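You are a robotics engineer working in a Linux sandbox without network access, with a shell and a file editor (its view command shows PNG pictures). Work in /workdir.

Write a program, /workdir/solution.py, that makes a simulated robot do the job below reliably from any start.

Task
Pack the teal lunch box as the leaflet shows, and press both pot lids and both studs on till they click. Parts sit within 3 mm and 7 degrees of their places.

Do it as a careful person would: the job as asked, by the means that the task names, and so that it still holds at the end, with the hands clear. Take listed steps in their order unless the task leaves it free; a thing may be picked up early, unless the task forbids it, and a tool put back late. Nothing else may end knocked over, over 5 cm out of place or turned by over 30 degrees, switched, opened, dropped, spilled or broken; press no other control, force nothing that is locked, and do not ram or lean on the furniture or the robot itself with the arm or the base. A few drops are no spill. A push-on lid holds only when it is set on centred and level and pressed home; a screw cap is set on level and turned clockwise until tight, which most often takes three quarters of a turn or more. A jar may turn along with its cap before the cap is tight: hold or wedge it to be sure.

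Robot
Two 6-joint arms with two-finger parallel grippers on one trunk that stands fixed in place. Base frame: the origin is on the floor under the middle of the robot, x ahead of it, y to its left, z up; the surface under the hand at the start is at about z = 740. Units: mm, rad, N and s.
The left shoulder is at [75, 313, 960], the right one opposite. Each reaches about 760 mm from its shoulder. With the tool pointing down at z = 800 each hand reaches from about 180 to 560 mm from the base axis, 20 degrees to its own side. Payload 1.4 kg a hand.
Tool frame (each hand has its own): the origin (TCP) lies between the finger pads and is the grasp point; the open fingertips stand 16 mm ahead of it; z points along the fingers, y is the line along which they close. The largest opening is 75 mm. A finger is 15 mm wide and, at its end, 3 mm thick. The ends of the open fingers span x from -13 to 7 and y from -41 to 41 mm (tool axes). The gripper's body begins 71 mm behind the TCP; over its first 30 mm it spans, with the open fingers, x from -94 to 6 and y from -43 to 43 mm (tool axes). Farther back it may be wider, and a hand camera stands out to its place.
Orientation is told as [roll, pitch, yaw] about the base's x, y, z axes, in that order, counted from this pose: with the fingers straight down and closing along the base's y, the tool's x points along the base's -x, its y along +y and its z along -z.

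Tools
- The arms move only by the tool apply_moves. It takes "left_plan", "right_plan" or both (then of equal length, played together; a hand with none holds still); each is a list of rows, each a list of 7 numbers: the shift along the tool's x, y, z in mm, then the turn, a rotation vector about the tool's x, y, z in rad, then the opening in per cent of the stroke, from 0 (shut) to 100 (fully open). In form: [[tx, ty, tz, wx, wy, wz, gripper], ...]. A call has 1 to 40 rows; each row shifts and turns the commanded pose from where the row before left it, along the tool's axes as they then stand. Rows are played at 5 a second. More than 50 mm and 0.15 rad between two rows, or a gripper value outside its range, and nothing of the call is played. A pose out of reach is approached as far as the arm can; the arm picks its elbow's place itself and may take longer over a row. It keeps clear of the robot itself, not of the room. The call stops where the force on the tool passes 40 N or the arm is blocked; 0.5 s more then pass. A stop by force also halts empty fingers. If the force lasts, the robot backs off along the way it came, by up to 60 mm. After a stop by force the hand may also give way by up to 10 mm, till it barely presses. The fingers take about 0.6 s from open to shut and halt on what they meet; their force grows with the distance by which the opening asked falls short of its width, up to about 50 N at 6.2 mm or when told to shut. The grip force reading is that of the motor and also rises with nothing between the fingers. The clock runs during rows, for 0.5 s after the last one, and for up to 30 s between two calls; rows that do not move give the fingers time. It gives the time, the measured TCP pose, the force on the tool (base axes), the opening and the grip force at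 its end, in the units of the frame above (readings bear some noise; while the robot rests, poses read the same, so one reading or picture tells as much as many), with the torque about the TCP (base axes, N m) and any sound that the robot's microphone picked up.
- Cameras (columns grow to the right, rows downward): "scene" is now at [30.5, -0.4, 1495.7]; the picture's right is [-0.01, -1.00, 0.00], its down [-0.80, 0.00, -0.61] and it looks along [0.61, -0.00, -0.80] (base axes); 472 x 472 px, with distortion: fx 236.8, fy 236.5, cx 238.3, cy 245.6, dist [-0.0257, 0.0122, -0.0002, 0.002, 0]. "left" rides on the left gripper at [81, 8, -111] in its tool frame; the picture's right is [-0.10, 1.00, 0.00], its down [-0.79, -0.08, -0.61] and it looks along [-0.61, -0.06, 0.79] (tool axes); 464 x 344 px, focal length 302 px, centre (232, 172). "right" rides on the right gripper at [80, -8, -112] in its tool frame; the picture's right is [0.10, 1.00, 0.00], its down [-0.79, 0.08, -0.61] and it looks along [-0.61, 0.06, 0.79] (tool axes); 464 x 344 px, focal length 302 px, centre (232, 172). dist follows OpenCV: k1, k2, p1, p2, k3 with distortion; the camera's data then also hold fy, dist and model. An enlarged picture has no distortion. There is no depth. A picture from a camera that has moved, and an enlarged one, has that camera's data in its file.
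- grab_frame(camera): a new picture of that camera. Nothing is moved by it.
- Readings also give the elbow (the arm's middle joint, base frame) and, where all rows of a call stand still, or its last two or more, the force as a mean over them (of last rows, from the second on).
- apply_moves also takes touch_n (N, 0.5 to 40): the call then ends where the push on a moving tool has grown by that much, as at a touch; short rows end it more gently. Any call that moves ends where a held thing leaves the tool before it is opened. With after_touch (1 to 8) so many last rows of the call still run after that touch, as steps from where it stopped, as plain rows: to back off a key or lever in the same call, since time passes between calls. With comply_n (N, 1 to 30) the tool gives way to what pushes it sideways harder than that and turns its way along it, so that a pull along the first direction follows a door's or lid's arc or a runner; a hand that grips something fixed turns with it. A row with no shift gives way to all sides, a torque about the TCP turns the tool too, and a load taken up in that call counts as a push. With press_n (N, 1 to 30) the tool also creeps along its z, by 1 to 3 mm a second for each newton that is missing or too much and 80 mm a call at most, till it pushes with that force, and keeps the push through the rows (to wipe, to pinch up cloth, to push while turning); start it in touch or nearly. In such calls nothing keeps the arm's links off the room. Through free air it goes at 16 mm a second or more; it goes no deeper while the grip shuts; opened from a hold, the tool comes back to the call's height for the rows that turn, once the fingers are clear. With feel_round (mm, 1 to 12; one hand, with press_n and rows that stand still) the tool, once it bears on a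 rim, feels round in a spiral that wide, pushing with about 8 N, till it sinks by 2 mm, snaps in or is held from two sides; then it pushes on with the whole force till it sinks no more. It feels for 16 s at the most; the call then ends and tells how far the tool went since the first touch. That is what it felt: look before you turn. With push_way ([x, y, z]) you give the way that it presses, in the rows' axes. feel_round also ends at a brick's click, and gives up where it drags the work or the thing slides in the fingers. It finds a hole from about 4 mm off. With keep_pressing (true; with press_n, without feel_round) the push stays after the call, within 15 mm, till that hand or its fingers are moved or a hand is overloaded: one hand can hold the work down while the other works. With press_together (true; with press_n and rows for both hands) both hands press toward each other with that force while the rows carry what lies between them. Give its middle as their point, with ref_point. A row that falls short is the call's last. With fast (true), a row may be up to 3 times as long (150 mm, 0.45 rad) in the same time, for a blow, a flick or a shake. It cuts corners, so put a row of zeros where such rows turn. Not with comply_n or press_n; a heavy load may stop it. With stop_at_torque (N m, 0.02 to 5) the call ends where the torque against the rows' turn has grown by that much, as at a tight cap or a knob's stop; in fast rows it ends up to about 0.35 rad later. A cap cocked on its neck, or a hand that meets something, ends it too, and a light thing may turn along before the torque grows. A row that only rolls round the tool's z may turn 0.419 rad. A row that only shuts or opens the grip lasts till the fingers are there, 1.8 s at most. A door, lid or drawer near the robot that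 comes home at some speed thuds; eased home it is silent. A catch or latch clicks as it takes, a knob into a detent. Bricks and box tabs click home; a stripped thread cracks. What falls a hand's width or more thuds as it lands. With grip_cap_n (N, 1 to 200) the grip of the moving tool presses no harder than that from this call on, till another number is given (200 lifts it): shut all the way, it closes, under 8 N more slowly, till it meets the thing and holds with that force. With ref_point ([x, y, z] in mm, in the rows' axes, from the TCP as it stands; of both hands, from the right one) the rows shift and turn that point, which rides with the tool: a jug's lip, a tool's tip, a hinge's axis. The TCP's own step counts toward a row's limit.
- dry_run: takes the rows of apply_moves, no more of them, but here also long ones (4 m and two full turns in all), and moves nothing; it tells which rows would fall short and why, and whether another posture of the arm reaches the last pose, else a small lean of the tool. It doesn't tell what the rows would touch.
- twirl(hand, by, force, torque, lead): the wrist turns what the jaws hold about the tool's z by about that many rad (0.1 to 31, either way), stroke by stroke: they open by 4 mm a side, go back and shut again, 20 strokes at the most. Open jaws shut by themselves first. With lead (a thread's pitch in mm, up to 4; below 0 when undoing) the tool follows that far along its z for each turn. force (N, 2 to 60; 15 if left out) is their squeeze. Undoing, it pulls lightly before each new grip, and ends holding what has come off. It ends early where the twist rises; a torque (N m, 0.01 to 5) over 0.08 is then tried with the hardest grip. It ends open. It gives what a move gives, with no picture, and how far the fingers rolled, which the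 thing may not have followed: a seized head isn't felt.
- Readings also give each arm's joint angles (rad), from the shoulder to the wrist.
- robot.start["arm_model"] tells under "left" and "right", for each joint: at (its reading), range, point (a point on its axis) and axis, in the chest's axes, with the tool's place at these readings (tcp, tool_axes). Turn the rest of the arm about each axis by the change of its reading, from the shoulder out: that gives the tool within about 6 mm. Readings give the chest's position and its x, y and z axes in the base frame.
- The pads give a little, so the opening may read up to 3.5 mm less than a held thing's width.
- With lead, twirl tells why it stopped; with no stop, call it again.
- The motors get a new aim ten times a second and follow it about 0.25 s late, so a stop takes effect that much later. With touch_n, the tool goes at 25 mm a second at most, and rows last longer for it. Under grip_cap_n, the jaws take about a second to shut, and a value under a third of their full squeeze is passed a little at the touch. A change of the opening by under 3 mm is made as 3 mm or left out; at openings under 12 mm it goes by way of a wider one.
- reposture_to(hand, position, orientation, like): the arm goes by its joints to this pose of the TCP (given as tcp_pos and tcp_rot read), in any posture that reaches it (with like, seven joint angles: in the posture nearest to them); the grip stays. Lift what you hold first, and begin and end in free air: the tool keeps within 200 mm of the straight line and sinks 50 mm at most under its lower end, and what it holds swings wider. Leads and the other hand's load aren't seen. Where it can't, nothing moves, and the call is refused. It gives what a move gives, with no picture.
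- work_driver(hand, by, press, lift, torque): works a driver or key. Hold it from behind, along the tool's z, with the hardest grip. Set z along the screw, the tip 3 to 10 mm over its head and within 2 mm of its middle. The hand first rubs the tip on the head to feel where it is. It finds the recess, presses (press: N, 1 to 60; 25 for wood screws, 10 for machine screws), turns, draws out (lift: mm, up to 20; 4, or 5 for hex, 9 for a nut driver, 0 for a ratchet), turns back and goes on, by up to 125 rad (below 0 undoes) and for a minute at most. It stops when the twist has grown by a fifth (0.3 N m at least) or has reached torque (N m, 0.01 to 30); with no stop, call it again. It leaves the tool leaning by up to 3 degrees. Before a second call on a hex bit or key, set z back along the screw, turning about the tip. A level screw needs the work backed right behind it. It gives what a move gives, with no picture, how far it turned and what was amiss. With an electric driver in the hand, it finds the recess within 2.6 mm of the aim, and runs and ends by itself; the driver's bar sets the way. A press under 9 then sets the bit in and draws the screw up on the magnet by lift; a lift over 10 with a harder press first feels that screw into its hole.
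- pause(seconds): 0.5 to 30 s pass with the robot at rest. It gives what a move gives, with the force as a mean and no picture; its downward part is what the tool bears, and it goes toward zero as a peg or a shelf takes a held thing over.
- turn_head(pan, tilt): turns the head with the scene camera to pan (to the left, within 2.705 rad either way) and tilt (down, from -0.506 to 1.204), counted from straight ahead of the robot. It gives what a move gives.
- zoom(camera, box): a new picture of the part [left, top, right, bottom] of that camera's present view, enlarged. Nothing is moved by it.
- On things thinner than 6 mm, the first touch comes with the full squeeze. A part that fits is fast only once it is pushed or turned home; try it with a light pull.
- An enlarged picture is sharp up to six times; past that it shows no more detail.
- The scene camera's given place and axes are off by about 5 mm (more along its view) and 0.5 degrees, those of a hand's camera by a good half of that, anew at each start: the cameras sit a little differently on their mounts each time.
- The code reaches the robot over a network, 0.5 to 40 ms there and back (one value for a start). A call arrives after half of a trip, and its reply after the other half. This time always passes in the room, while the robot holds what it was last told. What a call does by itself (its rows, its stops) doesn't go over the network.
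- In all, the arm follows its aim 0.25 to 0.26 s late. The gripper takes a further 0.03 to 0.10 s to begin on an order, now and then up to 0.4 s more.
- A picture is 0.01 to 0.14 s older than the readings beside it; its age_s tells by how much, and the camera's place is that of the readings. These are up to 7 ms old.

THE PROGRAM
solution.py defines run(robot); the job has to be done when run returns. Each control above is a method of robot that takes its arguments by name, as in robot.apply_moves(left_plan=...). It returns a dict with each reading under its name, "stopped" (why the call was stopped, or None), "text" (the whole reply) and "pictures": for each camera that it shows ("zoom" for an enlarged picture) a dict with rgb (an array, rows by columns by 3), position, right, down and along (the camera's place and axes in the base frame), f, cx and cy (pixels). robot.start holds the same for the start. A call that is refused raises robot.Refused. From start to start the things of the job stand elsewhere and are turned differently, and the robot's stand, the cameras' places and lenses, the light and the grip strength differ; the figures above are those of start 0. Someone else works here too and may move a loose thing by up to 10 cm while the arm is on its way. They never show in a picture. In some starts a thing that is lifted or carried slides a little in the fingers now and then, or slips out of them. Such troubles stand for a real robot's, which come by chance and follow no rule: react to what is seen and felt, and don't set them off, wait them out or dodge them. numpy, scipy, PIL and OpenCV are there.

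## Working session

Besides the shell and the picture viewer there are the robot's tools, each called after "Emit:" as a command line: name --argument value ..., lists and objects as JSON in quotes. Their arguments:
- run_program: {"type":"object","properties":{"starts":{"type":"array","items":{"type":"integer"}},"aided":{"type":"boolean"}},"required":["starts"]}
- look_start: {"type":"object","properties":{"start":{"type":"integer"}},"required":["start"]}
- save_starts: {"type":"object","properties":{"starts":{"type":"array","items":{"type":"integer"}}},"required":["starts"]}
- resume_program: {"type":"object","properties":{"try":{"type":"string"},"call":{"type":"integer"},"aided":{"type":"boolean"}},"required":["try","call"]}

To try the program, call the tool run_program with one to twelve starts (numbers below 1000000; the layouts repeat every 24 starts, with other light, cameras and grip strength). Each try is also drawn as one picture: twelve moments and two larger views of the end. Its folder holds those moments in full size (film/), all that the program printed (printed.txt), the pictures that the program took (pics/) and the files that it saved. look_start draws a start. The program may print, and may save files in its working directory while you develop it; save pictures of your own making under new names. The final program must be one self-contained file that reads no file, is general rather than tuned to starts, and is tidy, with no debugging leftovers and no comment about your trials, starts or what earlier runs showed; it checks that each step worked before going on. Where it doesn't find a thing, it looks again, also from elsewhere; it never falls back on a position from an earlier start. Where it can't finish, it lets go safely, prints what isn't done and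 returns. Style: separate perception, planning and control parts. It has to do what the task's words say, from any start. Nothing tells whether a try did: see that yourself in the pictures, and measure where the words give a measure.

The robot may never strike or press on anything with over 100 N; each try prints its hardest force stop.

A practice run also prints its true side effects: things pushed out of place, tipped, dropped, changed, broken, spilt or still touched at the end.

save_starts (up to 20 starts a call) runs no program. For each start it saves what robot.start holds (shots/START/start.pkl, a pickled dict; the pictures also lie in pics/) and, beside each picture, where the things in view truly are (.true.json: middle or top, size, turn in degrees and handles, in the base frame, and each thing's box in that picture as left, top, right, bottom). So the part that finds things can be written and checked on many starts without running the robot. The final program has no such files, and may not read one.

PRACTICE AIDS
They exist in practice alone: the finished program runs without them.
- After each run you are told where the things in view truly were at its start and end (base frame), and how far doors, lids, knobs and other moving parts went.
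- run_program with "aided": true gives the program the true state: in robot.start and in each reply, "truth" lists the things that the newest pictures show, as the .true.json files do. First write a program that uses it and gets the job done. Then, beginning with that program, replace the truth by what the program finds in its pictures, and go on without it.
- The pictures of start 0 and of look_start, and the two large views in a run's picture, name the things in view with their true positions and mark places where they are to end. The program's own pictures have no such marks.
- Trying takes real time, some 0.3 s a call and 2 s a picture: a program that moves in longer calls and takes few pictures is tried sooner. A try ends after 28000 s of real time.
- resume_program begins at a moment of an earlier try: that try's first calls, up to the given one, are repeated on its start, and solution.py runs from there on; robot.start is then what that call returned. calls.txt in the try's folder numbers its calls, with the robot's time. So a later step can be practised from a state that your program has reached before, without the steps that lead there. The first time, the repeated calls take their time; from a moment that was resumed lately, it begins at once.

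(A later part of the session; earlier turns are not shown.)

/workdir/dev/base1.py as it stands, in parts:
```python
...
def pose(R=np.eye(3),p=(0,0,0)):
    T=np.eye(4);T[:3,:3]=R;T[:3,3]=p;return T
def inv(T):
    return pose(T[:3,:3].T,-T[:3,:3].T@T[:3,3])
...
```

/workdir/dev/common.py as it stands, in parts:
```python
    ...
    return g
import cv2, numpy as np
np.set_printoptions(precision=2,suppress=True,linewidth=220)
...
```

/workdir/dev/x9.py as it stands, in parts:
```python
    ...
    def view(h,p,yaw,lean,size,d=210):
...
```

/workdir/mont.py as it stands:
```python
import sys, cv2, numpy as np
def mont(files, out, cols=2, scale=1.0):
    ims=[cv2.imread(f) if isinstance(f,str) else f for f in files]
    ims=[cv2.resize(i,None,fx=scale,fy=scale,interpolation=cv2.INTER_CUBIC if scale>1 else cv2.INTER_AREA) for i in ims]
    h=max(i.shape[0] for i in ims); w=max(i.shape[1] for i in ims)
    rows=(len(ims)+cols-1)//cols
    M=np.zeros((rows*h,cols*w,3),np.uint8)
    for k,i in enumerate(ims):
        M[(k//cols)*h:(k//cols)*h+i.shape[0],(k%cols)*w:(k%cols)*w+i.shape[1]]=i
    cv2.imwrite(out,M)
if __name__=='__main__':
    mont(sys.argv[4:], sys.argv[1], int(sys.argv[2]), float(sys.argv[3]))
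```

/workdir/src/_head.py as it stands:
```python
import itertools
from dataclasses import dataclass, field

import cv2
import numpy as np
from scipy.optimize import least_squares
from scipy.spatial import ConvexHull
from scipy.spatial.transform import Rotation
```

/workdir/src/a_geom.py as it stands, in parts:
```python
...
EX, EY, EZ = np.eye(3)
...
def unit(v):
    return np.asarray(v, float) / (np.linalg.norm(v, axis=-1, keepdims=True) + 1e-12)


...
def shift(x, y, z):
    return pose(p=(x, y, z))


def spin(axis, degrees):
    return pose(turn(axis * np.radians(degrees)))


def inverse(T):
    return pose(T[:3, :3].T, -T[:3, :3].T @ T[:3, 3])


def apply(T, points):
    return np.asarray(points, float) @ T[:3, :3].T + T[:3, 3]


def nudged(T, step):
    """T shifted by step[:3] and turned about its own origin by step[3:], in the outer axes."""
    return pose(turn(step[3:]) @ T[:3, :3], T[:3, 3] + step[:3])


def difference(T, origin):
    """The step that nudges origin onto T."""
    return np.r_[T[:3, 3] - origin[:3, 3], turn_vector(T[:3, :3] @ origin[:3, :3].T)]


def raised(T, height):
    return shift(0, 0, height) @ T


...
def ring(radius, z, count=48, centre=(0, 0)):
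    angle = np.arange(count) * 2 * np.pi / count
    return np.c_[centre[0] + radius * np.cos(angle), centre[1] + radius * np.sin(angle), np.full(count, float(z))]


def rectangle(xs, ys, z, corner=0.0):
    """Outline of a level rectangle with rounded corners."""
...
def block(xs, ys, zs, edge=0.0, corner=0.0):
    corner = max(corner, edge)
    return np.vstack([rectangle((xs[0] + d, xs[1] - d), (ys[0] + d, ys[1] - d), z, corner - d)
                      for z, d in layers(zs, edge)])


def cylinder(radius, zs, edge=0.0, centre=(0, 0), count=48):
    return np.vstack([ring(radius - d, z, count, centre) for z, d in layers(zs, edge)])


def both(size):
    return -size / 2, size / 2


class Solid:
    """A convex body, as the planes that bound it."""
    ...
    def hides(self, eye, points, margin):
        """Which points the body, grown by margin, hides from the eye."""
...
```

View /workdir/tmp/a.png

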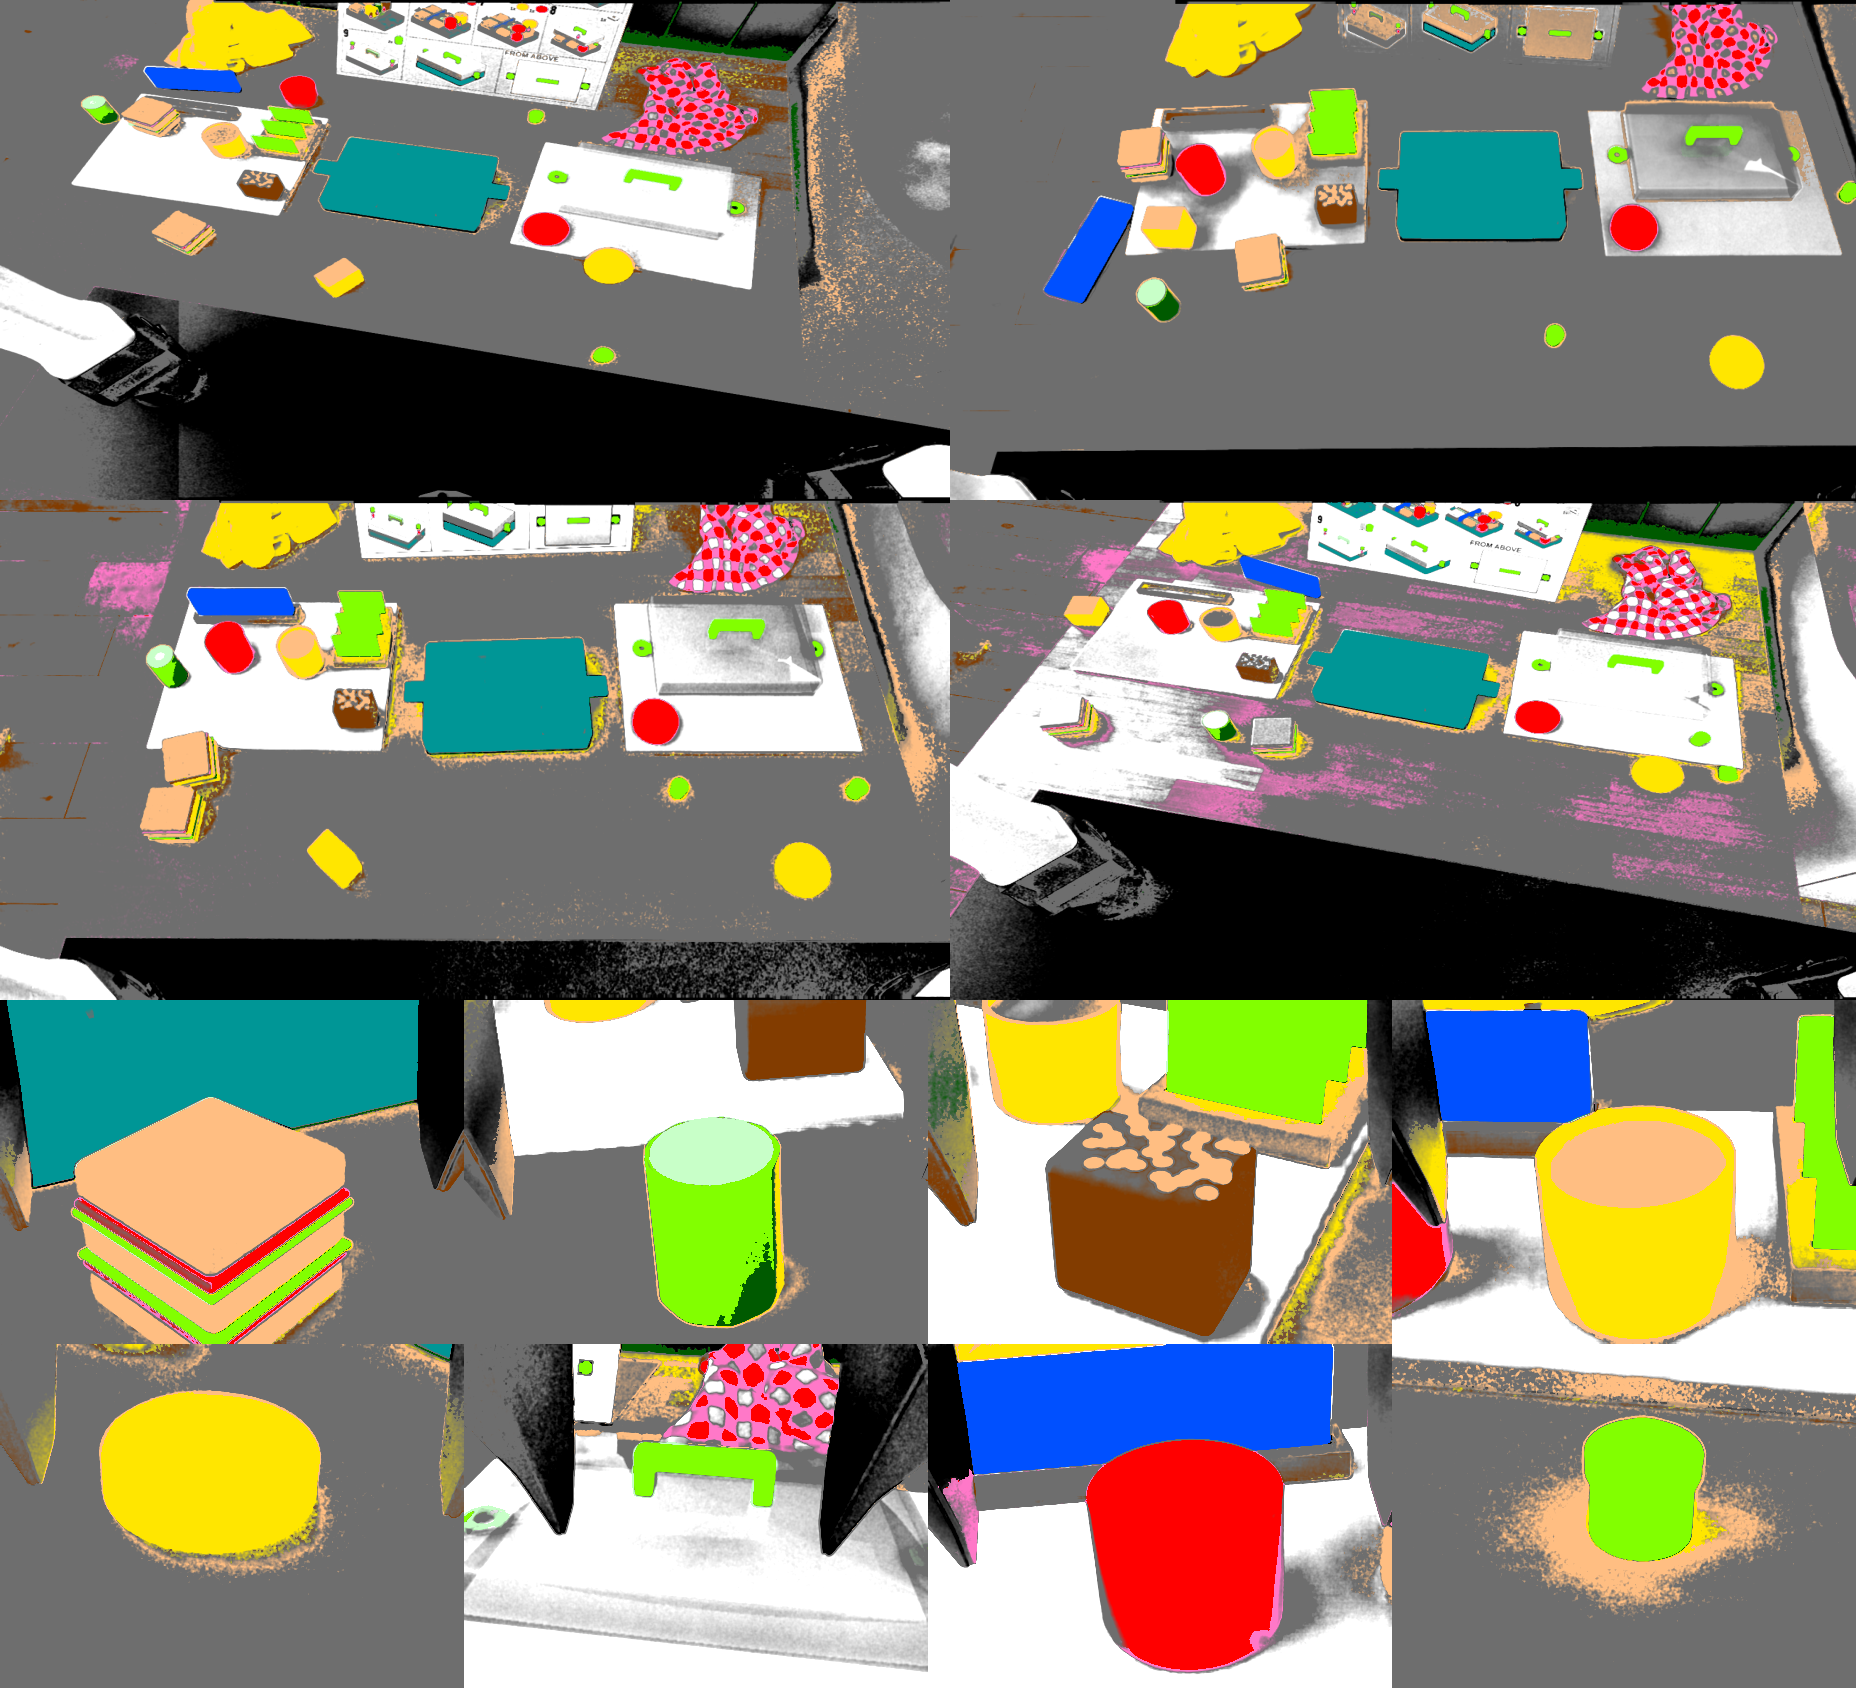

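```bash
cd /workdir/dev; sed -n 1,32p boxfit.py; python3 -c "
import pickle,sys
sys.path.insert(0,'.')
from boxfit import *
print({k:round(float(v),2) for k,v in pickle.load(open('/workdir/tmp/boxviews2.pkl','rb'))[1].items()})"; sed -n 1,30p finger2.py
```

```text
from vis0 import *
import vis0
par=dict(L=217,W=146,H=30,wall=3,cr=4,er=1,p1=-40,p2=-21.5,p3=43,pt=2.5,ph=30,tabw=26,tabz=30,tabt=4,pegx=122,pegr=3.7,ringx=76,ringy=34.5,ro=30,ri=27,rh=15,ribh=26,ribd=4,ribw=2,gap=4,sy=23.5,end=135,pegz=50)
def model(p):
    p=type('P',(),p)
    outl=[];sol=[]
    body=block(both(p.L),both(p.W),(0,p.H),p.er,p.cr);outl.append((body,('teal','sil')))
    l,w=p.L/2-p.wall,p.W/2-p.wall
    outl.append((rectangle((-l,l),(-w,w),p.H,1),('teal','dark')))
    for x in(p.p1,p.p2,p.p3):
        outl.append((rectangle((x-p.pt/2,x+p.pt/2),(-w-1,w+1),p.ph),('teal','bright')));sol.append(block((x-p.pt/2,x+p.pt/2),(-w,w),(0,p.ph)))
    for s in(-1,1):
        xs=sorted((s*(p.L/2-1),s*p.end))
        t=block(xs,both(p.tabw),(p.tabz-p.tabt,p.tabz),1,1.5);outl.append((t,('teal','sil')));sol.append(t)
        g=np.vstack([cylinder(p.pegr,(p.tabz,p.pegz-2),centre=(s*p.pegx,0),count=24),ring(p.pegr-1,p.pegz,24,(s*p.pegx,0))]);outl.append((g,('teal','sil')));sol.append(g)
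        outl.append((ring(p.ro,p.rh,48,(p.ringx,s*p.ringy)),('teal','bright')))
        outl.append((ring(p.ri,p.rh,48,(p.ringx,s*p.ringy)),('teal','dark')))
        sol.append(block(sorted((s*l,s*p.L/2)),both(p.W-2),(0,p.H)));sol.append(block(both(p.L-2),sorted((s*w,s*p.W/2)),(0,p.H)))
    sol.append(block(both(p.L-2),both(p.W-2),(0,2)))
    for y,x0,x1 in((0,-l,p.p1-p.pt/2),(p.sy,p.p2+p.pt/2,p.p3-p.pt/2),(-p.sy,p.p2+p.pt/2,p.p3-p.pt/2)):
        for xs in((x0,x0+p.ribd),(x1-p.ribd,x1)):
            for s in(-1,1):
                ys=sorted((y+s*p.gap/2,y+s*(p.gap/2+p.ribw)))
                outl.append((rectangle(xs,ys,p.ribh),('teal','bright')))
    return outl,sol
if __name__=='__main__':
    Vs=[]
    for run,fn,B in(('005_start0',old_pics,(513,111,-93)),('005_start4',old_pics,(491,107,-93)),('005_start7',old_pics,(515,112,-90)),('006_start0',new_pics,(513,111,-93)),('006_start8',new_pics,(462,63,-88))):
        log,P=fn('/workdir/runs/'+run);B=shift(B[0],B[1],740)@spin(EZ,B[2])
        outl,sol=model(par);sol=[Solid(s) for s in sol]
        last=None
        for k,p in enumerate(P):
{'L': 217.38, 'W': 146.0, 'H': 31.26, 'wall': 2.71, 'cr': 6.14, 'er': 1.58, 'p1': -41.88, 'p2': -22.88, 'p3': 42.17, 'pt': 2.74, 'ph': 29.5, 'tabw': 27.39, 'tabz': 31.31, 'tabt': 5.44, 'pegx': 122.15, 'pegr': 3.82, 'ringx': 74.74, 'ringy': 34.97, 'ro': 29.99, 'ri': 26.5, 'rh': 12.75, 'ribh': 27.42, 'ribd': 5.03, 'ribw': 2.24, 'gap': 4.25, 'sy': 24.02, 'end': 134.95, 'pegz': 47.05}
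from finger import *
ZS=np.array([16,14.5,11,6,0,-8,-14,-22,-32,-42,-50.]);n=len(ZS)
P1=pickle.load(open('/workdir/tmp/finger.pkl','rb'))
import finger as F
P=np.concatenate([np.interp(-ZS,-F.ZS-2,P1[10*k:10*k+10]) for k in range(4)]+[[0]]);N=len(P)
def finger(P,wd):
    x1,x0,th,y0=P[:4*n].reshape(4,n);zs=ZS.copy();zs[:2]+=P[-1]
    return [(np.array([(x,s*(wd/2+y),zs[j]) for j in(k,k+1) for x in(x0[j],x1[j]) for y in(y0[j],th[j])]),('black','sil')) for s in(-1,1) for k in range(n-1)]
P0=P.copy()
keys=list(sets);M={k:inverse(sets[k][0].X) for k in keys};M0=dict(M)
for it,reach in enumerate((14,10,6,4,4,3,3,2,2,2,2,2)):
    nk=len(keys);H=np.zeros((N+6*nk,)*2);g=np.zeros(N+6*nk);allr=[]
    H[:N,:N]+=np.eye(N)*.05;g[:N]+=(P-P0)*.05
    H[N-1,N-1]+=30;g[N-1]+=30*P[-1]
    for a in range(0,4*n,n):
        D=np.zeros((n-2,N))
        for j in range(n-2): 
            h1,h2=ZS[j]-ZS[j+1],ZS[j+1]-ZS[j+2];D[j,a+j:a+j+3]=np.array([1/h1,-1/h1-1/h2,1/h2])*(10 if j>1 else 2)
        H[:N,:N]+=D.T@D;g[:N]+=D.T@D@P
    L=np.diag([1/2.2**2]*3+[1/.004**2]*3);ds=[]
    for a,key in enumerate(keys):
        Js,Jp,R=[],[],[]
        for v in sets[key]:
            ol=finger(P,v.wd);sol=[Solid(o[0]) for o in ol];O=observe(v,M[key],ol,sol,reach,3);v.O=O;v.ol=ol;v.M=M[key]
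            O=[tuple(x[o[4][:,1]<240] if 0<i<6 else x for i,x in enumerate(o)) for o in O]
            r=resid(v,M[key],ol,O)
            Jp.append(np.array([(resid(v,M[key]@nudged(np.eye(4),e*1e-4),ol,O)-r)/1e-4 for e in np.eye(6)]).T)
            Js.append(np.array([(resid(v,M[key],finger(P+e*.05,v.wd),O)-r)/.05 for e in np.eye(N)]).T);R.append(r);v.r=r
        r=np.concatenate(R);w=np.sqrt(1/(1+(r/(reach/4))**2));J=np.hstack([np.vstack(Js),np.vstack(Jp)])*w[:,None];r=r*w;allr.append(abs(np.concatenate(R)))
        d=difference(inverse(M0[key])@M[key],np.eye(4));ds.append(d);ix=np.r_[0:N,N+6*a:N+6*a+6]
```

```bash
cd /workdir; cat > src/c_parts.py <<'E'
# ----------------------------------------------------------------------------------------------
# The parts, as convex pieces in their own axes (mm)
# ----------------------------------------------------------------------------------------------

TABLE = 740.0
ROUND = 24  # a round part is treated as having this many like sides


@dataclass(eq=False)
class Kind:
    """Shape, colours and handling of one kind of thing."""
    name: str
    size: tuple  # of the block or cylinder about the origin that the fingers take
    colours: tuple  # that its surface shows
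    sides: int = 2  # how many turns about z leave it looking the same
    two_way: bool = True  # the same upside down
    topples: bool = True  # may lie on its side or its top
    squeeze: float = 25.0  # N
    outlines: list = field(default_factory=list)  # (corners, colour, style of the edge)
    solids: list = field(default_factory=list)  # (Solid, colour)
    seats: list = field(default_factory=list)  # (kind, pose) of what it is made to hold

    def solid(self, corners, colour=None):
        self.solids.append((Solid(corners), colour))
        return self

    def outline(self, corners, colour, style="outer"):
        self.outlines.append((corners, colour, style))
        return self

    def piece(self, corners, colour):
        return self.solid(corners, colour).outline(corners, colour)

    @cached_property
    def corners(self):
        points = np.vstack([solid.corners for solid, _ in self.solids])
        return points[ConvexHull(points).vertices]

    @cached_property
    def radius(self):
        return np.linalg.norm(self.corners, axis=1).max()

    @cached_property
    def symmetries(self):
        return np.array([spin(EZ, 360 * k / self.sides) @ spin(EX, flip)
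                         for flip in (0, 180)[:1 + self.two_way] for k in range(self.sides)])

    @cached_property
    def rests(self):
        """The ways in which it can lie on a level top, upright first."""
        lying = [spin(EX, 90)] + [spin(EY, 90)] * (self.sides == 2) + [spin(EX, 180)] * (not self.two_way)
        return [np.eye(4)] + lying * self.topples

    def standing(self, T, level):
        """T raised or lowered so that the thing's lowest point is at that level."""
        return raised(T, level - apply(T, self.corners)[:, 2].min())


def brick(name, size, colour, edge, also=(), **traits):
    return Kind(name, size, (colour, *also), **traits).piece(block(*map(both, size), edge), colour)


def drum(name, width, height, colour, edge=0.0, also=(), **traits):
    kind = Kind(name, (width, width, height), (colour, *also), sides=ROUND, **traits)
    return kind.piece(cylinder(width / 2, both(height), edge), colour)


def make_sandwich():
    kind = Kind("sandwich", (51, 51, 46), ("bread", "ham", "green"), sides=4, squeeze=GENTLE)
    kind.piece(block(both(50), both(50), both(12), 2.5), "bread")
    for way in (-1, 1):
        for width, zs, edge, colour in ((53, (6, 8), 0.8, "green"), (51, (8, 11), 1.2, "ham"),
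                                        (50, (11, 23), 3.0, "bread")):
            kind.piece(block(both(width), both(width), sorted(way * z for z in zs), edge), colour)
    return kind


def make_stud():
    kind = Kind("stud", (20, 20, 20), ("lime",), sides=ROUND, two_way=False)
    kind.piece(cylinder(10.5, (4, 10), 1.0, count=24), "lime").piece(cylinder(9, (-10, 4), 0.5, count=24), "lime")
    return kind.outline(ring(4.5, -10.05, 24), "lime", "hole")


def make_lid():
    """The clear lid; its origin is in the middle of the handle's bar."""
    kind = Kind("clear lid", (66, 10, 10), ("lime",), two_way=False, topples=False, squeeze=45.0)
    kind.piece(block(both(66), both(10), both(10), 2.0), "lime")
    kind.solid(block(both(217), both(146), (-LID_DROP, -21)), "clear")
    for way in (-1, 1):
        kind.piece(block(sorted((way * 23, way * 33)), both(10), (-21, -4), 1.0), "lime")
        kind.piece(cylinder(12, (-LID_DROP, 4 - LID_DROP), centre=(way * PEG_X, 0), count=24), "lime")
    return kind


def make_box():
    """The lunch box; its origin is on the table under its middle, and x points to the pots' end."""
    kind = Kind("lunch box", (217.3, 146, RIM), ("teal",), sides=1, two_way=False, topples=False)
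    kind.outline(block(both(217.3), both(146), (0, RIM), 1.5, 6.0), "teal")
    kind.outline(rectangle(both(211.9), both(140.6), RIM, 1.0), "teal", "dark")
    kind.solid(block(both(215), both(144), (0, FLOOR)), "teal")
    for x in (-41.9, -22.9, 42.1):
        kind.solid(block((x - 1.4, x + 1.4), both(141), (0, 29.5)), "teal")
        kind.outline(rectangle((x - 1.4, x + 1.4), both(142), 29.5), "teal", "bright")
    for way in (-1, 1):
        kind.solid(block(sorted((way * 105.9, way * 108.6)), both(144), (0, RIM)), "teal")
        kind.solid(block(both(215), sorted((way * 70.3, way * 73)), (0, RIM)), "teal")
        kind.piece(block(sorted((way * 107.6, way * 135)), both(27.4), (RIM - 5.4, RIM), 1.0, 1.5), "teal")
        kind.piece(np.vstack([cylinder(3.8, (RIM, 48), centre=(way * PEG_X, 0), count=16),
                              ring(2.8, 50, 16, (way * PEG_X, 0))]), "teal")
        kind.outline(ring(30, 12.8, centre=(POT_X, way * POT_Y)), "teal", "bright")
        kind.outline(ring(26.5, 12.8, centre=(POT_X, way * POT_Y)), "teal", "dark")
    return kind


def make_board(name, sides):
    kind = Kind(name, (304, 226, 10), ("white",), sides=sides, two_way=False, topples=False)
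    return kind.piece(block(both(304), both(226), (0, 10), 2.0), "white")


def make_food_board():
    """The board with the dividers' rack and the ice pack's stand."""
    kind = make_board("food board", sides=1)
    kind.piece(block((69, 142), (4, 104), (10, 22), 1.0), "wood")
    kind.piece(block((-140, 8), (79, 105), (10, 20), 1.0), "wood")
    kind.seats = [(DIVIDER, shift(105.5, y, 35)) for y in (19, 54, 89)] + [(ICE_PACK, shift(-66, 92, 35))]
    return kind


def make_leaflet():
    kind = Kind("leaflet", (420, 100, 280), ("white",), sides=1, two_way=False, topples=False)
    return kind.piece(apply(spin(EX, -15), block(both(420), (0, 2), (0, 297))), "white")


GENTLE = 4.5  # N, a squeeze that leaves no dent in soft food
FLOOR, RIM, PEG_X, POT_X, POT_Y, LID_DROP = 2.5, 31.3, 122.1, 74.7, 35.0, 51.0

DIVIDER = brick("divider", (61, 3, 50), "lime", 0.8)
ICE_PACK = brick("ice pack", (138, 15, 50), "blue", 3.0, squeeze=40.0)
SANDWICH = make_sandwich()
CHEESE = brick("cheese", (48, 32, 44), "yellow", 2.0, squeeze=GENTLE)
FLAPJACK = brick("flapjack", (48, 32, 42), "brown", 3.0, also=("bread",), two_way=False, squeeze=GENTLE)
CUCUMBER = drum("cucumber", 34.8, 44, "green", also=("pale",), squeeze=GENTLE)
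RED_POT = drum("red pot", 52, 42, "red", two_way=False, squeeze=15.0)
YELLOW_POT = drum("yellow pot", 52, 42, "yellow", also=("bread",), two_way=False, squeeze=15.0)
RED_LID = drum("red pot lid", 58, 12, "red", 0.8, two_way=False, squeeze=15.0)
YELLOW_LID = drum("yellow pot lid", 58, 12, "yellow", 0.8, two_way=False, squeeze=15.0)
STUD, CLEAR_LID, BOX = make_stud(), make_lid(), make_box()
FOOD_BOARD, LID_BOARD, LEAFLET = make_food_board(), make_board("lid board", sides=2), make_leaflet()

PLATFORM = Solid(block((-200, 152), (-480, 480), (815, 895)))  # the slab that carries the arms

# A finger from tip to root, in the tool's axes: z, least x, most x, inner face, outer face (y beyond the opening).
FINGER = np.array([(16, -3.5, 5.35, 0.2, 2.05), (14.5, -4.1, 6.15, -0.35, 2.65), (11, -5.4, 4.95, -0.9, 4.05),
                   (6, -10.4, 4.9, -0.75, 5.0), (0, -16.5, 4.9, -0.55, 6.05), (-8, -24.2, 5.2, 0.0, 7.15),
                   (-14, -29.4, 5.9, 0.3, 8.35), (-22, -35.9, 6.1, 0.7, 11.6), (-32, -44, 6.1, 1.1, 15.7),
                   (-42, -52.2, 5.75, 1.55, 20.4), (-50, -58.8, 4.55, 1.9, 24.4)])
PALM = block((-94, 7), both(128), (-135, -52))
STROKE = 75.0


def fingers(width, slices=range(len(FINGER))):
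    """The pieces of both fingers between those slices, at an opening."""
    return [np.array([(x, way * (width / 2 + y), z) for z, x0, x1, y0, y1 in FINGER[first:last + 1]
                      for x in (x0, x1) for y in (y0, y1)])
            for way in (-1, 1) for first, last in itertools.pairwise(slices)]


E
sed -i 's/^from dataclasses import dataclass, field/from dataclasses import dataclass, field\nfrom functools import cached_property/; /least_squares/d' src/_head.py
sed -i 's/^from scipy.spatial import ConvexHull/from scipy.ndimage import gaussian_filter1d\nfrom scipy.spatial import ConvexHull/' src/_head.py
sed -i 's/^import cv2, numpy as np/import cv2, numpy as np\nfrom scipy.optimize import least_squares/' dev/common.py
cat > src/d_vision.py <<'E'
# ----------------------------------------------------------------------------------------------
# Perception: fitting a thing's outline to a picture
# ----------------------------------------------------------------------------------------------

TABLE_TINT = np.array([180.0, 140.0, 100.0])  # pictures are balanced so that the table has this colour
COLOURS = {  # hue (degrees), saturation and value, each as lowest, highest and the width of the fade beyond
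    "teal": ((162, 197, 12), (0.25, 1, 0.12), (0.06, 9, 0.04)),
    "blue": ((201, 224, 6), (0.3, 1, 0.12), (0.25, 9, 0.1)),
    "lime": ((61, 105, 7), (0.45, 1, 0.2), (0.25, 9, 0.1)),
    "green": ((58, 125, 8), (0.42, 1, 0.2), (0.05, 0.75, 0.15)),
    "pale": ((52, 100, 6), (0.13, 0.42, 0.06), (0.7, 9, 0.1)),
    "red": ((-16, 16, 6), (0.4, 1, 0.2), (0.22, 9, 0.1)),
    "yellow": ((37, 54, 3), (0.52, 1, 0.16), (0.4, 9, 0.12)),
    "brown": ((22, 34, 3), (0.72, 1, 0.14), (0.25, 0.9, 0.1)),
    "bread": ((34.5, 48, 2.5), (0.22, 0.68, 0.08), (0.4, 9, 0.1)),
    "ham": ((-15, 20, 4), (0.3, 0.8, 0.1), (0.3, 1.1, 0.1)),
    "wood": ((26, 42, 4), (0.45, 0.9, 0.1), (0.35, 1.1, 0.1)),
    "white": ((-30, 330, 1), (0, 0.22, 0.07), (0.62, 9, 0.15)),
}


def window(x, low, high, fade):
    return np.clip((x - low) / fade + 1, 0, 1) * np.clip((high - x) / fade + 1, 0, 1)


def likeness(rgb, colours):
    """How well (0 to 1) balanced colours fit any of the named ones."""
    hue, saturation, value = cv2.split(cv2.cvtColor(np.float32(rgb) / 255, cv2.COLOR_RGB2HSV))
    channels = (hue + 30) % 360 - 30, saturation, value
    return np.max([np.prod([window(x, *limits) for x, limits in zip(channels, COLOURS[colour])], axis=0)
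                   for colour in colours], axis=0)


@dataclass(eq=False)
class View:
    """A picture without distortion, and where its camera is believed to be."""
    rgb: np.ndarray
    focal: float
    centre: np.ndarray
    pose: np.ndarray
    screens: list = field(default_factory=list)  # (pose, Solid, None) of what of the robot is in the way

    @property
    def eye(self):
        return self.pose[:3, 3]

    def project(self, points):
        local = (points - self.eye) @ self.pose[:3, :3]
        return local[..., :2] / np.maximum(local[..., 2:], 1.0) * self.focal + self.centre, local[..., 2]

    def rays(self, pixels):
        """The steps along the pixels' lines of sight for one unit of depth."""
        flat = (np.asarray(pixels, float) - self.centre) / self.focal
        return flat @ self.pose[:3, :2].T + self.pose[:3, 2]

    def at_level(self, pixels, level):
        rays = self.rays(pixels)
        return self.eye + rays * (level - self.eye[2]) / np.minimum(rays[..., 2:], -1e-3)

    def covers(self, pixels, border=4):
        return ((pixels > border) & (pixels < np.array(self.rgb.shape[1::-1]) - border)).all(axis=-1)

    def sample(self, pixels):
        return cv2.remap(self.rgb, np.float32(pixels - 0.5), None, cv2.INTER_LINEAR, borderMode=cv2.BORDER_REPLICATE)


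def placed_solids(kind, T):
    return [(T, solid, colour) for solid, colour in kind.solids]


def meets(view, solids, points, margin=0.0):
    """For each solid, which lines of sight it cuts before they reach the points."""
    cuts = np.zeros((len(solids), len(points)), bool)
    rays = unit(points - view.eye)
    for k, (T, solid, _) in enumerate(solids):
        offset = apply(T, solid.centre) - view.eye
        near = offset @ offset - (rays @ offset) ** 2 < (solid.radius + margin + 1) ** 2
        if near.any():
            back = inverse(T)
            cuts[k, near] = solid.hides(apply(back, view.eye), apply(back, points[near]), margin)
    return cuts


def contour(view, corners, spacing):
    """Points along the outline of a convex piece as the camera sees it, and their outward normals in the picture."""
    pixels, depth = view.project(corners)
    hull = cv2.convexHull(np.float32(pixels), returnPoints=False).ravel()
    if depth.min() < 20 or len(hull) < 3:
        return np.zeros((0, 3)), np.zeros((0, 2))
    following = np.roll(hull, -1)
    sides = pixels[following] - pixels[hull]
    lengths = np.linalg.norm(sides, axis=1)
    ends = np.cumsum(lengths)
    run = np.arange(spacing / 2, ends[-1], spacing)
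    side = np.searchsorted(ends, run)
    a, b, share = hull[side], following[side], 1 - (ends[side] - run) / lengths[side]
    share = (share * depth[a] / (share * depth[a] + (1 - share) * depth[b]))[:, None]
    return corners[a] * (1 - share) + corners[b] * share, unit(sides[side, ::-1] * (1, -1))


class Edges:
    """The edge points that a thing in a given pose should show, and what the picture has across each of them."""

    def __init__(self, view, kind, T, others, outer_only=False):
        self.view = view
        scale = view.focal / max(view.project(T[:3, 3])[1], 50.0)
        spacing = np.clip(kind.radius * scale / 12, 2.5, 7.0)
        outlines = [(*contour(view, apply(T, corners), spacing), colour, style)
                    for corners, colour, style in kind.outlines if style == "outer" or not outer_only]
        points, normals = (np.vstack([outline[k] for outline in outlines]) for k in (0, 1))
        colours, styles = (np.repeat([outline[k] for outline in outlines], [len(o[0]) for o in outlines])
                           for k in (2, 3))
        pixels, depth = view.project(points)
        beside = view.rays(pixels + 0.8 * normals * (styles == "outer")[:, None])
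        own, keep = placed_solids(kind, T), view.covers(pixels)
        in_front, behind = view.eye + beside * (depth[:, None] - 1.5), view.eye + beside * (depth[:, None] + 300)
        for solids, margin in ((own, -0.2), (others, 0.3), (view.screens, 1.5)):
            keep[keep] = ~meets(view, [s for s in solids if s[2] != "clear"], in_front[keep], margin).any(axis=0)
        self.blends = np.zeros(len(points), bool)  # where another thing of the same colour lies behind the edge
        for colour in set(colours[keep]):
            chosen = keep & (colours == colour) & (styles == "outer")
            self.blends[chosen] = meets(view, [s for s in others if s[2] == colour], behind[chosen], 1.0).any(axis=0)
            keep[chosen] = ~meets(view, [s for s in own if s[2] == colour], behind[chosen]).any(axis=0)
        self.pixels, self.normals, self.colours, self.styles, self.blends = (
            a[keep] for a in (pixels, normals, colours, styles, self.blends))
        self.scale = scale
        across = self.normals @ view.pose[:3, :2].T
        lean = np.sum(self.normals * (self.pixels - view.centre), axis=1, keepdims=True) / view.focal
        gradient = (across - lean * view.pose[:3, 2]) * view.focal / depth[keep, None]
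        self.jacobian = np.c_[gradient, np.cross(points[keep] - T[:3, 3], gradient)]  # pixels per nudge of T

    def __len__(self):
        return len(self.pixels)

    def measure(self, reach):
        """Offsets across each edge point (pixels), and how much each of them looks like that edge (0 to 1)."""
        steps = np.arange(-int(2 * reach) - 7, int(2 * reach) + 8) / 2
        lines = self.pixels[:, None] + steps[:, None] * self.normals[:, None]
        along = self.normals[:, None, ::-1] * (1, -1)
        profile = sum(self.view.sample(lines + k * along) for k in (-1.2, 0, 1.2)) / 3
        slope = 2 * gaussian_filter1d(profile, 1.4, axis=1, order=1)
        inner, outer = (sum(np.roll(profile, way * k, axis=1) for k in (3, 4, 5, 6)) / 4 for way in (1, -1))
        strength, match = np.linalg.norm(slope, axis=2), np.zeros(profile.shape[:2])
        for colour, style in set(zip(self.colours, self.styles)):
            rows = (self.colours == colour) & (self.styles == style)
            if colour == "black":
                match[rows] = window(inner[rows].max(2) / (outer[rows].max(2) + 1), 0, 0.62, 0.15) * window(
                    np.ptp(inner[rows], axis=2), 0, 45, 15) * window(outer[rows].max(2), 70, 999, 25)
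                continue
            inside, outside = likeness(inner[rows], [colour]), likeness(outer[rows], [colour])
            if style == "outer":
                match[rows] = inside * (1 - np.where(self.blends[rows, None], 0.3, 0.8) * outside)
            else:
                match[rows] = outside if style == "hole" else inside * outside
                strength[rows] = np.maximum(slope[rows, :, 1] * (-1 if style == "bright" else 1), 0)
        before, after = np.roll(strength, 1, axis=1), np.roll(strength, -1, axis=1)
        peak = (strength >= before) & (strength > after)
        offsets = steps + 0.25 * (before - after) / np.minimum(before - 2 * strength + after, -1e-6) * peak
        score = peak * match * window(strength, 5, 999, 3.5) * (0.6 + 0.4 * np.minimum(strength / 25, 1))
        return offsets[:, 7:-7], score[:, 7:-7]


@dataclass(eq=False)
class Fit:
    """A pose fitted to a picture. The picture's cost of a nudge x of it is x.information.x - 2 pull.x."""
    pose: np.ndarray
    quality: float = 0.0  # the share of its edge points that the picture bears out
    count: int = 0
    information: np.ndarray = None
    pull: np.ndarray = None


def fit_outline(view, kind, expected, spread, others, start=None):
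    """The likeliest pose of a thing, given the picture and a prior of that mean and covariance."""
    T, stiffness = expected if start is None else start, np.linalg.inv(spread)
    reach = None
    for _ in range(6):
        edges = Edges(view, kind, T, others, outer_only=reach is None or reach > 6)
        if len(edges) < 10:
            return Fit(T, count=len(edges))
        J, rows = edges.jacobian, np.arange(len(edges))
        finest = max(1.5, 0.7 * edges.scale)
        reach = reach or np.clip(2.5 * np.sqrt(np.sum(J @ spread * J, axis=1).mean()), 2 * finest, 24)
        offsets, score = edges.measure(reach + 1)
        step, drift = np.zeros(6), difference(T, expected)
        for width in np.maximum(reach * np.array([0.7, 0.55, 0.4, 0.3]), 0.6 * finest):
            misses = offsets - (J @ step)[:, None]
            best = (score * np.exp(-0.5 * (misses / width) ** 2)).argmax(axis=1)
            offset, miss, found = offsets[rows, best], misses[rows, best], score[rows, best]
            weight = found / (1 + (2 * miss / width) ** 2) / (0.7 * width) ** 2
            information = J.T @ (J * weight[:, None])
            step = np.linalg.solve(information + stiffness, J.T @ (weight * offset) - stiffness @ drift)
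        T, miss = nudged(T, step), offset - J @ step
        if reach <= finest:
            break
        reach = max(reach / 2, finest)
    borne_out = window(found, 0.35, 1, 0.25) * window(np.abs(miss), 0, 0.45 * finest, 0.45 * finest)
    share = np.where(edges.blends | np.isin(edges.styles, ("bright", "dark")), 0.4, 1.0)
    return Fit(T, borne_out @ share / (share.sum() + 3), len(edges), information, J.T @ (weight * miss))


def silhouette(view, kind, T, shape, origin=(0, 0), scale=1.0, colours=None):
    """A mask of the thing in a part of the picture; with colours, only of the pieces that show one of them."""
    mask = np.zeros(shape, np.uint8)
    for corners, colour, style in kind.outlines:
        pixels, depth = view.project(apply(T, corners))
        if style == "outer" and depth.min() > 20:
            hull = cv2.convexHull(np.int32(((pixels - origin) * scale - 0.5) * 8))
            cv2.fillConvexPoly(mask, hull, int(colours is None or colour in colours), shift=3)
    return mask


def likely_poses(view, kind, evidence, ground):
    """Resting poses whose silhouettes match the blobs of a map of the thing's colours, the best first."""
    found = []
    blobs = cv2.morphologyEx(np.uint8(evidence > 0.5), cv2.MORPH_OPEN, np.ones((3, 3), np.uint8))
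    count, _, stats, middles = cv2.connectedComponentsWithStats(blobs)
    for (left, top, width, height, area), middle in zip(stats[1:], middles[1:]):
        spot = view.at_level(middle, TABLE + 20)
        density = view.focal / view.project(spot)[1]
        if area > 0.25 * np.prod(sorted(kind.size)[:2]) * density ** 2:
            found += match_blob(view, kind, evidence, ground, middle, (left, top, width, height))
    return [T for _, T in sorted(found, key=lambda item: -item[0])]


def match_blob(view, kind, evidence, ground, middle, bounds):
    """The best matches of each way of resting with one blob, as (score, pose)."""
    found, density = [], view.focal / view.project(view.at_level(middle, TABLE + 20))[1]
    scale = min(1.0, 22 / (np.sqrt(np.prod(sorted(kind.size)[1:])) * density / 2))
    half = int(1.25 * kind.radius * density * scale) + 4
    slack = np.array(bounds[2:]) * scale / 2 + 0.3 * half
    size = np.int32(2 * (slack + half)) + 1
    origin = np.array(bounds[:2]) + np.array(bounds[2:]) / 2 - size / 2 / scale
    M = np.c_[np.eye(2) * scale, -origin * scale + (scale - 1) / 2]
    patch = cv2.warpAffine(cv2.blur(evidence, (int(1 / scale + 0.5),) * 2), M, tuple(size))
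    for rest in kind.rests:
        height = kind.standing(rest, 0)[2, 3]
        spot = view.at_level(middle, ground(view.at_level(middle, TABLE + height)) + height)
        span = 360 / kind.sides if abs(rest[2, 2]) > 0.5 else 180 if kind.two_way else 360
        matches = []
        for yaw in np.arange(0, span, 10 if span > 20 else 20):
            T = pose(p=spot) @ spin(EZ, yaw) @ rest
            inside = silhouette(view, kind, T, (2 * half,) * 2, middle - half / scale, scale, kind.colours)
            around = cv2.dilate(inside, np.ones((7, 7), np.uint8)) - inside
            template = np.float32(inside / max(inside.sum(), 1) - 0.8 * around / max(around.sum(), 1))
            _, score, _, corner = cv2.minMaxLoc(cv2.matchTemplate(patch, template, cv2.TM_CCORR))
            pixel = origin + (np.array(corner) + half) / scale
            level = ground(view.at_level(pixel, spot[2])) + height
            matches.append((score, yaw, pose(T[:3, :3], view.at_level(pixel, level))))
        matches.sort(key=lambda match: -match[0])
        apart = [m for m in matches if 25 < abs(m[1] - matches[0][1]) < span - 25]
        found += [(score, T) for score, _, T in matches[:1] + apart[:1] if score > 0.15]
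    return found


E
```

```text
(no output)
```

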